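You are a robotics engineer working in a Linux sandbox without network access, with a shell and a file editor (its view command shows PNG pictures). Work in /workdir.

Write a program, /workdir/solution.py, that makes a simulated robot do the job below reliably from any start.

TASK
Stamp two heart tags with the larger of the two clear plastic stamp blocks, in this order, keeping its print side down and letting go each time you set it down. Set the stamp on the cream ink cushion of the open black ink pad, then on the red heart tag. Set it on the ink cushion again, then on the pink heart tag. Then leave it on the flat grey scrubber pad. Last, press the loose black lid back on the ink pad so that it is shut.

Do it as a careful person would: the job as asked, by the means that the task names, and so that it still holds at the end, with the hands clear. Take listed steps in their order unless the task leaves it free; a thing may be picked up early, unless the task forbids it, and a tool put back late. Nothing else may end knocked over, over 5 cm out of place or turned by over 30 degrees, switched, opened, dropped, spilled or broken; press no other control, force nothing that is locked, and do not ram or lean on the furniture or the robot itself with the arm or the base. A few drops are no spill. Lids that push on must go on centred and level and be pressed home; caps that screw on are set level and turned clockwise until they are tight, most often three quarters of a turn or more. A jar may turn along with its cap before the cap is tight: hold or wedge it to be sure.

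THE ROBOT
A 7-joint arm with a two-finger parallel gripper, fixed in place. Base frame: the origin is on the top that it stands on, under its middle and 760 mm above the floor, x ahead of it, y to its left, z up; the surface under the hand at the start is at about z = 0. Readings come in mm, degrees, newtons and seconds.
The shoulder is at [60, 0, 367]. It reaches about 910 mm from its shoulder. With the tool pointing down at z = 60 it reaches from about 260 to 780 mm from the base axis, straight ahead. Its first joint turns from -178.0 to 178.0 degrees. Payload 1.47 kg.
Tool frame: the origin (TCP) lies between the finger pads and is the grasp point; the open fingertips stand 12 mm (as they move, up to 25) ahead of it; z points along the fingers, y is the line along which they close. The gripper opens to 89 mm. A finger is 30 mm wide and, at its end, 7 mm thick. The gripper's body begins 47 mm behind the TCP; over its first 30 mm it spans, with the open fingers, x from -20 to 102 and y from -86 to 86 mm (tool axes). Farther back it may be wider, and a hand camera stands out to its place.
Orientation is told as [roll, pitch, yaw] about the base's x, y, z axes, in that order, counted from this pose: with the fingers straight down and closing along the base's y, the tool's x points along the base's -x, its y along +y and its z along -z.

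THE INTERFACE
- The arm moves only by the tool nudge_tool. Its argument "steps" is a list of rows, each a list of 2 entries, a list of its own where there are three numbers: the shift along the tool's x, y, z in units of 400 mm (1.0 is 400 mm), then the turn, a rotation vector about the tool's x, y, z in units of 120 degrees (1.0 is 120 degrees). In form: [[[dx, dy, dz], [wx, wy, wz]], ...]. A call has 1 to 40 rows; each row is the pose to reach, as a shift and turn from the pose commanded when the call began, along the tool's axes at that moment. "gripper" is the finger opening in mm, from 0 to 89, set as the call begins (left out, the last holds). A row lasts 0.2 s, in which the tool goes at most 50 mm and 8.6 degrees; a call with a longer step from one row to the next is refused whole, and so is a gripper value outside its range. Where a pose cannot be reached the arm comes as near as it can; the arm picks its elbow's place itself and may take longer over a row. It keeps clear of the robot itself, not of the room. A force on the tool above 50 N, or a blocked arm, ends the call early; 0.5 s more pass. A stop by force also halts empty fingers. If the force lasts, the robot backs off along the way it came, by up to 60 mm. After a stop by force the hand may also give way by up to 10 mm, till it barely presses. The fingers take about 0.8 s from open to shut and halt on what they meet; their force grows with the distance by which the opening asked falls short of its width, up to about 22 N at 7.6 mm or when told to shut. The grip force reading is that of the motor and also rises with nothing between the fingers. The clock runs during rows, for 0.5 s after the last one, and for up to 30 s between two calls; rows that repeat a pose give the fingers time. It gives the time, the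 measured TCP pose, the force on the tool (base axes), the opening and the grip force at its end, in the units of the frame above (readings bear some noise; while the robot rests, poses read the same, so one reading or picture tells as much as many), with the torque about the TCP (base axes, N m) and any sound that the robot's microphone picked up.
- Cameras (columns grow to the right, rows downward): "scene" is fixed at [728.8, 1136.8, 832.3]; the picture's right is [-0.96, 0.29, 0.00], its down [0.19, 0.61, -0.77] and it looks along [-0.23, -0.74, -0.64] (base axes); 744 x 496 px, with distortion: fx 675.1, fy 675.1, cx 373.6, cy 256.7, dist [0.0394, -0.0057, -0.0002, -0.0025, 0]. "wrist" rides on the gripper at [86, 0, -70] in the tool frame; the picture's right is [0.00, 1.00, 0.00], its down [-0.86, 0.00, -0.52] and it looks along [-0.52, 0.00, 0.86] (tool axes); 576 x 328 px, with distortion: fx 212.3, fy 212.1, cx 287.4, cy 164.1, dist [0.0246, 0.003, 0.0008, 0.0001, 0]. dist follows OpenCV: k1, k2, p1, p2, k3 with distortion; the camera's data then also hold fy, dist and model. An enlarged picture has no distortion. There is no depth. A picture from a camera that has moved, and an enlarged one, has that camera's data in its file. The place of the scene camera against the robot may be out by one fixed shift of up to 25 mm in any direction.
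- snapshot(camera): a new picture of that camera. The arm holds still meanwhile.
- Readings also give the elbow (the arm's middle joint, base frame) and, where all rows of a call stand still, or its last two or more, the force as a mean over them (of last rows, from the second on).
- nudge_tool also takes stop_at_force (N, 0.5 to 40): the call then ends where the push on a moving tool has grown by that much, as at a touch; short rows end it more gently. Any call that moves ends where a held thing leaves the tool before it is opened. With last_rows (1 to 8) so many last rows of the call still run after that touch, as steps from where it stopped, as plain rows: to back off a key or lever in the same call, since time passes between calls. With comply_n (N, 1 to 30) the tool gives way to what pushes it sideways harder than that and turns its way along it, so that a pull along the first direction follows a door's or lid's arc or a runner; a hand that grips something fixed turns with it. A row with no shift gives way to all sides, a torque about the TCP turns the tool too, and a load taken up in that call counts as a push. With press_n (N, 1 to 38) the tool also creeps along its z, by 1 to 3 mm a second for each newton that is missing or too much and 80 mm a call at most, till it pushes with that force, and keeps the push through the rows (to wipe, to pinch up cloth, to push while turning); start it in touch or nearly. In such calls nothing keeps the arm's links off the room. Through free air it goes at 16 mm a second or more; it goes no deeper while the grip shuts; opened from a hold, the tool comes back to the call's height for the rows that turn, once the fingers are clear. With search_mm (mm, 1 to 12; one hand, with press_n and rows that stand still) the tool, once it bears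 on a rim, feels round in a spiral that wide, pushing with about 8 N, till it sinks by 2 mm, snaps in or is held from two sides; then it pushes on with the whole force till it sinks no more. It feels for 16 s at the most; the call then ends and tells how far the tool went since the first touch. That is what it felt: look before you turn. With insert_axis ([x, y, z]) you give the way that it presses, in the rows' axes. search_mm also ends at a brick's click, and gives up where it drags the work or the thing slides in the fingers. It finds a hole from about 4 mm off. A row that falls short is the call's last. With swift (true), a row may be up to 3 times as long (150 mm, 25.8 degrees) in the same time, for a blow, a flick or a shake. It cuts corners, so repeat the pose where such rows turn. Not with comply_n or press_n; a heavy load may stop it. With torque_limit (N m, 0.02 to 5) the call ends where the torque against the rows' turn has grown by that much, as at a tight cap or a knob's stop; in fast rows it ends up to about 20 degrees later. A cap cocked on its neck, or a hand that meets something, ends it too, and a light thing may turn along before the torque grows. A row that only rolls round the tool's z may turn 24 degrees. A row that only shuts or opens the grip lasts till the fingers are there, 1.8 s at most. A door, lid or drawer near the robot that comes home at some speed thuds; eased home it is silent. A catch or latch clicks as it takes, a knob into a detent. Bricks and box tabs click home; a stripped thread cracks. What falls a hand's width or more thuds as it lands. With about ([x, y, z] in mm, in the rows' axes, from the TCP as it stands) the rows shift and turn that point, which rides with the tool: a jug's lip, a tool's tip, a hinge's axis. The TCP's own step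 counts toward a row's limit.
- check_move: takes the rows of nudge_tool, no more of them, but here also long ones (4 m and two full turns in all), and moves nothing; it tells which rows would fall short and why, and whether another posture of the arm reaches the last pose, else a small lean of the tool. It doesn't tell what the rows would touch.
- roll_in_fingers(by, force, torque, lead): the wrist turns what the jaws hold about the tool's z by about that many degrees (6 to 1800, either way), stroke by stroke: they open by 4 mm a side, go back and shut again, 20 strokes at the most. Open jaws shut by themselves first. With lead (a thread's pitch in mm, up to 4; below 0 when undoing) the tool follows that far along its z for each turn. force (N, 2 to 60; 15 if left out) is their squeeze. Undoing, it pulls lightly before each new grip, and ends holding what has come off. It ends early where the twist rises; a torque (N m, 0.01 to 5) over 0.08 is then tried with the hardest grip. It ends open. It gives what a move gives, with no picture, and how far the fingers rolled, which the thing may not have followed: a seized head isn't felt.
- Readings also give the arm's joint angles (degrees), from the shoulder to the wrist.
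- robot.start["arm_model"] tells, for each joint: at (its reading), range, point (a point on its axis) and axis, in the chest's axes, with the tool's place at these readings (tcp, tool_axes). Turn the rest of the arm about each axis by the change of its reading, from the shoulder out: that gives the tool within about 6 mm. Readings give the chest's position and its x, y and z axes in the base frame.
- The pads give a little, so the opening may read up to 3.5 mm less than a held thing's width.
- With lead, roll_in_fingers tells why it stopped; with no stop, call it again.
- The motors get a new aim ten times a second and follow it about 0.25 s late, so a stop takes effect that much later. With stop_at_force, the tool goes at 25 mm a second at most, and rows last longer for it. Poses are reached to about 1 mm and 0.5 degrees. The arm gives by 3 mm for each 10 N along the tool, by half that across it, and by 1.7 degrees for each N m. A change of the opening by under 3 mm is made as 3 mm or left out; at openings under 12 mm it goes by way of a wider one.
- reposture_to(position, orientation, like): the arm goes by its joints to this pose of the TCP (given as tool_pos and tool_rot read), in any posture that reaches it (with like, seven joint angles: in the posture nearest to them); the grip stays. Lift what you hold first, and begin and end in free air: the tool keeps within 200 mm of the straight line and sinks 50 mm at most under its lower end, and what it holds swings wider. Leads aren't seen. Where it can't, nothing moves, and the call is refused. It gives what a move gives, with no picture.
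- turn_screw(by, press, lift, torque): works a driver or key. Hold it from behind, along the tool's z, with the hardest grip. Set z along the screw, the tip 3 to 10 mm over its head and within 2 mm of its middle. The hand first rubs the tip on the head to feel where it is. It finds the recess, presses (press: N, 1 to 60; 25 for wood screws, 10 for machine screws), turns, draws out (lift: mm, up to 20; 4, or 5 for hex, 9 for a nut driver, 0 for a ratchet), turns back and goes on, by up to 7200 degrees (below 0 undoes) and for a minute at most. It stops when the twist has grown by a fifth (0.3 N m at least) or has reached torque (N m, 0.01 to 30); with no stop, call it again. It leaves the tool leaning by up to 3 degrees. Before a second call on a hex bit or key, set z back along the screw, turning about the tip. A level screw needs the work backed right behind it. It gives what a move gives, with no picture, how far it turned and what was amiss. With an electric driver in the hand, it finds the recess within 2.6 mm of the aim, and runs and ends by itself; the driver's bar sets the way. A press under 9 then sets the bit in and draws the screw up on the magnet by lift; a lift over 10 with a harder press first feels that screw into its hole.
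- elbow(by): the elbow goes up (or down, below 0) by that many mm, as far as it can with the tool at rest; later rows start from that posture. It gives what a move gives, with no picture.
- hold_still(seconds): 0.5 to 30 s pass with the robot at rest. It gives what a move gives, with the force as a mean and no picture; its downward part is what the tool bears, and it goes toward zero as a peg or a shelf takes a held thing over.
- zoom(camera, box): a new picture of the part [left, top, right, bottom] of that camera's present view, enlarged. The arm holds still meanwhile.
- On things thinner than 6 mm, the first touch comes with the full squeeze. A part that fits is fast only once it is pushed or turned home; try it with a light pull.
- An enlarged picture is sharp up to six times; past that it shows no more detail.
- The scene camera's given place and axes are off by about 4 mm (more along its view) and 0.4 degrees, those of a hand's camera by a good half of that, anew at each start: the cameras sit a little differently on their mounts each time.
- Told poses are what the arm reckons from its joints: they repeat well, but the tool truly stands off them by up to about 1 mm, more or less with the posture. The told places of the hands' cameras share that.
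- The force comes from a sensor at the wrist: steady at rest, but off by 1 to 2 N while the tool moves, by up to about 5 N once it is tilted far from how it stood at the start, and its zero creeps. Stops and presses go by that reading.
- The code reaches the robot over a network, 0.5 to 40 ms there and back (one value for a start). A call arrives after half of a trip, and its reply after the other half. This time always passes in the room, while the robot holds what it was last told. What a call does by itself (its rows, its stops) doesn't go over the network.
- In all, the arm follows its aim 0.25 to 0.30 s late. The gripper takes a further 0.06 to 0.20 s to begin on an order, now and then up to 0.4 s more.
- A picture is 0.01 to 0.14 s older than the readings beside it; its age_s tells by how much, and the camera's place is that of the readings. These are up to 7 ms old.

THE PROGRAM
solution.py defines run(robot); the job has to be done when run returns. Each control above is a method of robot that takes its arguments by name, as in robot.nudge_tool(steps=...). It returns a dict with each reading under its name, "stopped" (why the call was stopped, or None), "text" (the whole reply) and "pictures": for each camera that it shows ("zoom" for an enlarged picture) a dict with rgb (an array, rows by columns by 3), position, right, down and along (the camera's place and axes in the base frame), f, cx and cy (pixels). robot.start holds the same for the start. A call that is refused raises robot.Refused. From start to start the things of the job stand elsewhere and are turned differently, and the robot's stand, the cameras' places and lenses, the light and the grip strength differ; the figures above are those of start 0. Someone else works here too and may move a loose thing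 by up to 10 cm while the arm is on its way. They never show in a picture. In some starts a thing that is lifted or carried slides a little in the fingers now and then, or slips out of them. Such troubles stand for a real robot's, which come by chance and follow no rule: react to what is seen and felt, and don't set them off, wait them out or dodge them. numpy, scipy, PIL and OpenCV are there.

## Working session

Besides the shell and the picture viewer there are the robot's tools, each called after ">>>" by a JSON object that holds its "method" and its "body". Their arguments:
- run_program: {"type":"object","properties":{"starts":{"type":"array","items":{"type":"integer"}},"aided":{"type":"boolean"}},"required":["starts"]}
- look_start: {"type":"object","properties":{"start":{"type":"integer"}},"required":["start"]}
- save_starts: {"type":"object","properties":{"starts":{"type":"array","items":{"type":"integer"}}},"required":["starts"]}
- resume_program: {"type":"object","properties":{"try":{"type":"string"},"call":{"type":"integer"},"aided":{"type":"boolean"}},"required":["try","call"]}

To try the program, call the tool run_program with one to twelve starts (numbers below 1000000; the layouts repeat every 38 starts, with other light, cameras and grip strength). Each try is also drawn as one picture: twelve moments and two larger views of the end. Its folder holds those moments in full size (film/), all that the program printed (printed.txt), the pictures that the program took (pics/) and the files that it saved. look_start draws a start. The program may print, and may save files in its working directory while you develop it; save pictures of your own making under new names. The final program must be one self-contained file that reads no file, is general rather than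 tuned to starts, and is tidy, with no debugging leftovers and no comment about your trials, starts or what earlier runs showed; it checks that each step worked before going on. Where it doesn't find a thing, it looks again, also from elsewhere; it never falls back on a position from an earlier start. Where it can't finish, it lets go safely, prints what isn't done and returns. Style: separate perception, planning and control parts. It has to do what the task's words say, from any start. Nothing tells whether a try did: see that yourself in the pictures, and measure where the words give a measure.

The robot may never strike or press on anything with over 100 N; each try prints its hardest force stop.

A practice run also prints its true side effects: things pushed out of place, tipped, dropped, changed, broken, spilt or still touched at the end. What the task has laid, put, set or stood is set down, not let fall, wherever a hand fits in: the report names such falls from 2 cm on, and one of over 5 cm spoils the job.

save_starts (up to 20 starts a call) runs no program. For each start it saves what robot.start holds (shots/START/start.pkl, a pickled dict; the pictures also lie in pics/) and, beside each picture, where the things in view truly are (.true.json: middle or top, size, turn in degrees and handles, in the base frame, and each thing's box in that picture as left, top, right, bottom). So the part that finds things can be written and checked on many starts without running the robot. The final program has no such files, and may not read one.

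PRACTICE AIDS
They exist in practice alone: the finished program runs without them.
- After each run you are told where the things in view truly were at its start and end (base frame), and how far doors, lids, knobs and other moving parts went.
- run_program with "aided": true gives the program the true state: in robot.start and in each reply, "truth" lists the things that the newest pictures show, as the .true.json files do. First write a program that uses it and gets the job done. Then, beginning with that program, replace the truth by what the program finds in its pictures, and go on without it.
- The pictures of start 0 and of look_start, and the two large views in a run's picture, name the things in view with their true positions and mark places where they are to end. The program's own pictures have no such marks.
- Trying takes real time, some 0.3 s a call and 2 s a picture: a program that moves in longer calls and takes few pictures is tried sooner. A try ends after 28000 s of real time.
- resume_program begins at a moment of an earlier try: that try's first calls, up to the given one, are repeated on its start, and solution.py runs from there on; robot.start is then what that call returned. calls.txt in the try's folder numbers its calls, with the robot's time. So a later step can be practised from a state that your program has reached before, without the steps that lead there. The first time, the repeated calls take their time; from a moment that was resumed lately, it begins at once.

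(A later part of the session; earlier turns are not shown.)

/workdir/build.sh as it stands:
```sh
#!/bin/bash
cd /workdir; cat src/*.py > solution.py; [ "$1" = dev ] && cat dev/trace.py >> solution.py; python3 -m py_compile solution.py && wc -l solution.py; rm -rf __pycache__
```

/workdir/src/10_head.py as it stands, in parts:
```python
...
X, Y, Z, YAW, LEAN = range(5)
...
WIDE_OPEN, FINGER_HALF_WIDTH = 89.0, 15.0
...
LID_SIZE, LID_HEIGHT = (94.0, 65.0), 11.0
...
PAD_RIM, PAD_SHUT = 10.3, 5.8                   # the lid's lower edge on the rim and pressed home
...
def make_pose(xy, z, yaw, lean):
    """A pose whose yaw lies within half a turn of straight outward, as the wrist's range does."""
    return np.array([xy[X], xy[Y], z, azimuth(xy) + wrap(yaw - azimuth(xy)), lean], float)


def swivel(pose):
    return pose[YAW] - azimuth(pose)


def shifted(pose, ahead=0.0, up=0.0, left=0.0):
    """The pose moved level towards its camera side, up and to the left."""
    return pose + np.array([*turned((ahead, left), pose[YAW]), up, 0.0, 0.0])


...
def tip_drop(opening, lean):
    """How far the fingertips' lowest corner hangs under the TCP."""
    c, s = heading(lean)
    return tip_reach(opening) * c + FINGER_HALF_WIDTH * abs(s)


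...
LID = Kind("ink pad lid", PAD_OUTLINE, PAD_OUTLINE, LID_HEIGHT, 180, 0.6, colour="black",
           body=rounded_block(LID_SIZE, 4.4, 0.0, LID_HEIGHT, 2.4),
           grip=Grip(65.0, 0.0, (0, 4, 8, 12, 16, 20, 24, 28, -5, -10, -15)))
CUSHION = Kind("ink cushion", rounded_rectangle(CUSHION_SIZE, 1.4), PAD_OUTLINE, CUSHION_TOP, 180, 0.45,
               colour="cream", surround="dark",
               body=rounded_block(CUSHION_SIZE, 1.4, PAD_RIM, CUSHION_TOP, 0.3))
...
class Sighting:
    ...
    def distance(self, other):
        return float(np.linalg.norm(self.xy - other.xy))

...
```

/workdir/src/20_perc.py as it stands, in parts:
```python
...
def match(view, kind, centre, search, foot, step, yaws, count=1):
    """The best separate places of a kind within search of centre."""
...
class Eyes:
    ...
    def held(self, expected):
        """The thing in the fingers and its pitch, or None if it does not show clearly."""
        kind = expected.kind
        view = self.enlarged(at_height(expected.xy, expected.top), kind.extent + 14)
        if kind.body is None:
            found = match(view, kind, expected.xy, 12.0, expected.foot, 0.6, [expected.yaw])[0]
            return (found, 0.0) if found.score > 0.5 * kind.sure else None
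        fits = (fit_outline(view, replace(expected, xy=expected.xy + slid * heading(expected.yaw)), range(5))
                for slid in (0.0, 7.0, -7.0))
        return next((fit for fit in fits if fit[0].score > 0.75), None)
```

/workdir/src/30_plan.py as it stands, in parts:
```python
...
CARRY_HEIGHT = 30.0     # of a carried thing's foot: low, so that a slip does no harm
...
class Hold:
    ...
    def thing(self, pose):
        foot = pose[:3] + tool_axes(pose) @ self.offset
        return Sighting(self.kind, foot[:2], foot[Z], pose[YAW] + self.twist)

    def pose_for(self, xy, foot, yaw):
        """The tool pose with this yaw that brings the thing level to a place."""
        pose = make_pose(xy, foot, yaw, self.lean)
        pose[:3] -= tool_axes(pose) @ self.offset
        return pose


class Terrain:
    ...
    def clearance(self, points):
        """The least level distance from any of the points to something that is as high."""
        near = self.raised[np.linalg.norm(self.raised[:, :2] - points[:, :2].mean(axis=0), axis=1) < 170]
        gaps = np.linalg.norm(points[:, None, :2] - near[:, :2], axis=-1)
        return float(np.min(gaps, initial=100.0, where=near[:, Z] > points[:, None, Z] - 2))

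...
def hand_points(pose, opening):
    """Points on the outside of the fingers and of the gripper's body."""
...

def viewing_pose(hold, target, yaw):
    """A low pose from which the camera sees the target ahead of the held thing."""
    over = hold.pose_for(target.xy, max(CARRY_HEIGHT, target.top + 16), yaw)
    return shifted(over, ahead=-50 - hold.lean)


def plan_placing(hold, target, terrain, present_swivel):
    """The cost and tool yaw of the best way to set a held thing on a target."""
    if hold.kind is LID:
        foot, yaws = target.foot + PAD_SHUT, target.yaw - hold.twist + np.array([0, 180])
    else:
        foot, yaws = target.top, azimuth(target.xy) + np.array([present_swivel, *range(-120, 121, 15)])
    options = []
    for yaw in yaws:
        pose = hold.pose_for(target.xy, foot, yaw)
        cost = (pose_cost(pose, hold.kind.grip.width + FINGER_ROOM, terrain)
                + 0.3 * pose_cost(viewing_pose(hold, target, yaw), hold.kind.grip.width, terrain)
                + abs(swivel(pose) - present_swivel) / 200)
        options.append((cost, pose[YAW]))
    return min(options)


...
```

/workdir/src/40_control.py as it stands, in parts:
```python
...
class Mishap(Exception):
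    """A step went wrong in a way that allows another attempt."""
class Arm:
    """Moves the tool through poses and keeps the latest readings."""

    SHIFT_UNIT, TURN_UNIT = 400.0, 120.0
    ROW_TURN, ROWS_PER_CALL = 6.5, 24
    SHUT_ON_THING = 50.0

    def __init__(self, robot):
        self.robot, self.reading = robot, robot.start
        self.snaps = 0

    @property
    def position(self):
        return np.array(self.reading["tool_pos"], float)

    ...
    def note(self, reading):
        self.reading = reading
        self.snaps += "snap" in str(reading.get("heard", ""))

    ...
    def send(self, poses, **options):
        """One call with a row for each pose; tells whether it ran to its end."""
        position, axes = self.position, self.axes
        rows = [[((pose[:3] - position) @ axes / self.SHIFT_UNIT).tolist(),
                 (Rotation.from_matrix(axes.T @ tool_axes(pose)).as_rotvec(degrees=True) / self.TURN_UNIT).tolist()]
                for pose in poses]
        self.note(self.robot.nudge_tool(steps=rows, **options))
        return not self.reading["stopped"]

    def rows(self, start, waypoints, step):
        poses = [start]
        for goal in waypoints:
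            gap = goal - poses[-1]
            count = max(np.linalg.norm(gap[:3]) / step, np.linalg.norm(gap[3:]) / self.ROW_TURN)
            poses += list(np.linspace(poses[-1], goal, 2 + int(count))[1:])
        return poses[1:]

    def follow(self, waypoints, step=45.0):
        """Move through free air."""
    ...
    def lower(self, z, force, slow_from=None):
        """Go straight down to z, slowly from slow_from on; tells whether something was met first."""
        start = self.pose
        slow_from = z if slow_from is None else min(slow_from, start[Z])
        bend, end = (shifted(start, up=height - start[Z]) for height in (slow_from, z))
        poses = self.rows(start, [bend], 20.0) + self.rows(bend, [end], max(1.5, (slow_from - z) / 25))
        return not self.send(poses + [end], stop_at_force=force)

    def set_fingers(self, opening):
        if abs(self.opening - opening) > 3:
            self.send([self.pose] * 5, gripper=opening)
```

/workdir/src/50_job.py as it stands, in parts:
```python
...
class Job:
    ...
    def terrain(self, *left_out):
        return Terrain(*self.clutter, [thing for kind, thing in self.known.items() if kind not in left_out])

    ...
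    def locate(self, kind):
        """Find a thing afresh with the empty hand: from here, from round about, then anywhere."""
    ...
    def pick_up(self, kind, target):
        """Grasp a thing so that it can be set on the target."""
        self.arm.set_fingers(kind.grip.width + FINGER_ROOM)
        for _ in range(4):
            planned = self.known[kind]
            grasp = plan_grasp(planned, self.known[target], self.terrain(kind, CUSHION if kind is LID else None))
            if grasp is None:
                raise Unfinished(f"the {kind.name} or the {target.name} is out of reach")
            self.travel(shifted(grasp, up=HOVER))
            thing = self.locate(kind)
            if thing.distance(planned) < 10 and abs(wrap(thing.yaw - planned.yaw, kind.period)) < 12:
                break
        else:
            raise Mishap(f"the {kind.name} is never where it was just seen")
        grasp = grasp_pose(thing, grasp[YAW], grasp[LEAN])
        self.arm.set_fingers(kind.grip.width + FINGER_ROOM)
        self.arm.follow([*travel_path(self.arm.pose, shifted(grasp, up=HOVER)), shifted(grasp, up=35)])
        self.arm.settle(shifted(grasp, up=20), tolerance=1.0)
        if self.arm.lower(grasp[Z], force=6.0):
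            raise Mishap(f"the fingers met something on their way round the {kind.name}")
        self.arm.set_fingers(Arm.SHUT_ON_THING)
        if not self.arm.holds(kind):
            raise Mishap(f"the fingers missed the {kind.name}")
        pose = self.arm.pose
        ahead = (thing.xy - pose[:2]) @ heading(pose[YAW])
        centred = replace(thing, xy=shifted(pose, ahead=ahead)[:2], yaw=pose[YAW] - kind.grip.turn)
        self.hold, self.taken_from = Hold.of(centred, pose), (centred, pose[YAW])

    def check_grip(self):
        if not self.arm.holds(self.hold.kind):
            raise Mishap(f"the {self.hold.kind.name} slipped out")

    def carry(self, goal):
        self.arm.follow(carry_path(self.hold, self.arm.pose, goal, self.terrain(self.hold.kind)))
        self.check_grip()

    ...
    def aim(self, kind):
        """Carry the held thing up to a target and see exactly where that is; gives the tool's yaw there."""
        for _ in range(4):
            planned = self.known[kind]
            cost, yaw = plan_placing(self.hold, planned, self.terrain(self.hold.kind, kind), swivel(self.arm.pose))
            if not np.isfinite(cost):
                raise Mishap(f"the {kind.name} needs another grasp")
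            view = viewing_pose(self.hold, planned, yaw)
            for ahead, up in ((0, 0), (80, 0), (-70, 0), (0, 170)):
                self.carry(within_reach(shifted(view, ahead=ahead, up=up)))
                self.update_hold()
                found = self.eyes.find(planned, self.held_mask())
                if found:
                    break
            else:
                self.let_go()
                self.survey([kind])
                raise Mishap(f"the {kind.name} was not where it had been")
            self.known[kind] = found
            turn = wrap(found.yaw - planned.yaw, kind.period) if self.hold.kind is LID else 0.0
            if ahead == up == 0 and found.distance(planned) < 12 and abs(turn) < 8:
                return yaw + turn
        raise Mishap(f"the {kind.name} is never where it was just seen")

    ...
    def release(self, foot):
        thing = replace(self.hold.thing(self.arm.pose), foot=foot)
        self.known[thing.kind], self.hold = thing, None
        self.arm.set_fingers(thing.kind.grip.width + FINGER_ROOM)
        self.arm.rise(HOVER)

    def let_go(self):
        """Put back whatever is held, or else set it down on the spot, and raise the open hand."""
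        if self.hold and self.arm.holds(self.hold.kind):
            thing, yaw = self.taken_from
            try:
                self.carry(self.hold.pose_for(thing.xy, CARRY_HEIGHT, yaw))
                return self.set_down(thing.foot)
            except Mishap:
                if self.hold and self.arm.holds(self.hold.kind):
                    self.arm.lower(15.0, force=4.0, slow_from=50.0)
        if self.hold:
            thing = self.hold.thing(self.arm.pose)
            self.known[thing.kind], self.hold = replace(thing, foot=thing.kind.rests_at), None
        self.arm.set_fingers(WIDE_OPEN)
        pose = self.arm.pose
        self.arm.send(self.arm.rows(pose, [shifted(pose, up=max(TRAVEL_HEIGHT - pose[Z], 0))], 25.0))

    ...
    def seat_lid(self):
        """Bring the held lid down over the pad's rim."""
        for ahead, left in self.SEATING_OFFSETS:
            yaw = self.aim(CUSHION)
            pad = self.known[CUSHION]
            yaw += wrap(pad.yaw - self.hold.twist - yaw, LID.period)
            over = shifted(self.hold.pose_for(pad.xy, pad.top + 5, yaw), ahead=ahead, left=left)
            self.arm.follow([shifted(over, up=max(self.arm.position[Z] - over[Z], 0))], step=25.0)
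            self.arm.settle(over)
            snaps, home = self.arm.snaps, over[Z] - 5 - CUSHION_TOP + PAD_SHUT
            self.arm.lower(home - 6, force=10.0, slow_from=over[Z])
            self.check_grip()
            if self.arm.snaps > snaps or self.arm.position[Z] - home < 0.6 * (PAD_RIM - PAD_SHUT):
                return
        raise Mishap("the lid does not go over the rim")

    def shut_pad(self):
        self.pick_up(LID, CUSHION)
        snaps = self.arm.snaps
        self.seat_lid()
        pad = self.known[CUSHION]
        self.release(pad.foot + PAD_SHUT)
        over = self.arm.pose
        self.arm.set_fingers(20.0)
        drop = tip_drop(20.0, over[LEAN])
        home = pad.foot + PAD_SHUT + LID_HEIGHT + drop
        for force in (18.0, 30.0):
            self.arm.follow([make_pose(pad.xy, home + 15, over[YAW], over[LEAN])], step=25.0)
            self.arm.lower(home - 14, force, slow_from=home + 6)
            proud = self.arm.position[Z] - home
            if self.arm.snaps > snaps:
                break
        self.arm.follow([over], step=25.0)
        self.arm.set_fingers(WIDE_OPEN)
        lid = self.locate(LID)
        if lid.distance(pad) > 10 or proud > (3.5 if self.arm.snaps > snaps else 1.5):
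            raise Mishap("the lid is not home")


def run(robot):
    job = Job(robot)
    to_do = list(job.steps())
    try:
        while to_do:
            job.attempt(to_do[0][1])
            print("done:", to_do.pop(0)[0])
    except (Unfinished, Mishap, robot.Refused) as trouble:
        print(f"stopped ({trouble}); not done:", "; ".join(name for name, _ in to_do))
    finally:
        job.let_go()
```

```bash
cd /workdir && python3 - <<'E'
import re
def sub(path,old,new):
    s=open(path).read(); assert s.count(old)==1,(path,old,s.count(old)); open(path,'w').write(s.replace(old,new))
sub('src/20_perc.py','''            found = match(view, kind, expected.xy, 12.0, expected.foot, 0.6, [expected.yaw])[0]
            return (found, 0.0) if found.score > 0.5 * kind.sure else None
''','''            tries = [match(view, kind, expected.xy, 8.0, expected.foot + slid, 0.5, [expected.yaw])[0]
                     for slid in range(-9, 3)]
            found = max(tries, key=lambda seen: seen.score - 0.015 * seen.distance(expected))
            return (found, 0.0) if found.score > 0.6 * kind.sure else None
''')
sub('src/30_plan.py','''def viewing_pose(hold, target, yaw):
    """A low pose from which the camera sees the target ahead of the held thing."""
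    over = hold.pose_for(target.xy, max(CARRY_HEIGHT, target.top + 16), yaw)
    return shifted(over, ahead=-50 - hold.lean)
''','''def viewing_pose(hold, target, yaw, terrain):
    """A low pose from which the camera sees the target ahead of the held thing, or through the stamp."""
    over = hold.pose_for(target.xy, max(CARRY_HEIGHT, target.top + 16), yaw)
    poses = [shifted(over, ahead=-back) for back in (50 + hold.lean, 25, 0)]
    if hold.kind is LID:
        return poses[0]
    return max(poses, key=lambda pose: min(terrain.clearance(hand_points(pose, hold.kind.grip.width)), 15))
''')
sub('src/30_plan.py','viewing_pose(hold, target, yaw), hold','viewing_pose(hold, target, yaw, terrain), hold')
sub('src/40_control.py','''        self.snaps = 0

''','''        self.snaps = 0
        self.trail = [self.pose]

''')
sub('src/40_control.py','''        position, axes = self.position, self.axes
        rows''','''        position, axes, self.trail = self.position, self.axes, [self.pose, *poses]
        rows''')
sub('src/40_control.py','''    def rows(self, start''','''    def earlier(self, rows):
        """The pose that the last call passed so many rows before the present one."""
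        here = int(np.linalg.norm(np.array(self.trail)[:, :3] - self.position, axis=1).argmin())
        return self.trail[max(here - rows, 0)]

    def rows(self, start''')
sub('src/40_control.py','''        return not self.send(poses + [end], stop_at_force=force)

    def set_fingers(self, opening):
        if abs(self.opening - opening) > 3:
            self.send([self.pose] * 5, gripper=opening)
''','''        if not self.send(poses + [end], stop_at_force=force):
            return True
        held_up = self.position[Z] - z
        if held_up > 2:
            self.send([shifted(self.pose, up=held_up)] * 2)
        return held_up > 2

    def set_fingers(self, opening):
        if abs(self.opening - opening) > 3:
            self.note(self.robot.nudge_tool(steps=[[[0, 0, 0], [0, 0, 0]]] * 5, gripper=opening))
''')
sub('src/40_control.py','ROW_TURN, ROWS_PER_CALL = 6.5, 24','ROW_TURN, ROWS_PER_CALL = 6.5, 36')
sub('src/50_job.py','''self.terrain(self.hold.kind)))
        self.check_grip()''','''self.terrain(self.hold.kind)), step=28.0)
        self.check_grip()''')
sub('src/50_job.py','''            planned = self.known[kind]
            cost, yaw = plan_placing(self.hold, planned, self.terrain(self.hold.kind, kind), swivel(self.arm.pose))
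''','''            planned, terrain = self.known[kind], self.terrain(self.hold.kind, kind)
            cost, yaw = plan_placing(self.hold, planned, terrain, swivel(self.arm.pose))
''')
sub('src/50_job.py','view = viewing_pose(self.hold, planned, yaw)','view = viewing_pose(self.hold, planned, yaw, terrain)')
sub('src/50_job.py','''            thing = self.hold.thing(self.arm.pose)
            self.known[thing.kind], self.hold = replace(thing, foot=thing.kind.rests_at), None
''','''            thing = self.hold.thing(self.arm.earlier(2))
            self.known[thing.kind], self.hold = replace(thing, foot=thing.kind.rests_at), None
''')
sub('src/50_job.py','self.arm.lower(home - 6, force=10.0, slow_from=over[Z])','self.arm.lower(home - 14, force=11.0, slow_from=over[Z])')
s=open('src/50_job.py').read()
a=s.index('    def shut_pad'); b=s.index('def run(')
s=s[:a]+'''    def press_lid(self, pad):
        """Push on the middle of the lid with the fingertips; tells whether it went home."""
        over, snaps = self.arm.pose, self.arm.snaps
        self.arm.set_fingers(20.0)
        home = pad.foot + PAD_SHUT + LID_HEIGHT + tip_drop(20.0, over[LEAN])
        for force in (14.0, 28.0):
            self.arm.follow([make_pose(pad.xy, home + 15, over[YAW], over[LEAN])], step=25.0)
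            self.arm.lower(home - 25, force, slow_from=home + 6)
            proud = self.arm.position[Z] - home
            if self.arm.snaps > snaps:
                break
        self.arm.follow([over], step=25.0)
        self.arm.set_fingers(WIDE_OPEN)
        return self.arm.snaps > snaps or proud < 1.0

    def shut_pad(self):
        self.pick_up(LID, CUSHION)
        snaps = self.arm.snaps
        self.seat_lid()
        pad = self.known[CUSHION]
        self.release(pad.foot + PAD_SHUT)
        home = self.arm.snaps > snaps or self.press_lid(pad)
        if self.locate(LID).distance(pad) > 10 or not home:
            raise Mishap("the lid is not home")


'''+s[b:]
open('src/50_job.py','w').write(s)
E
./build.sh dev
```

```text
1227 solution.py
```

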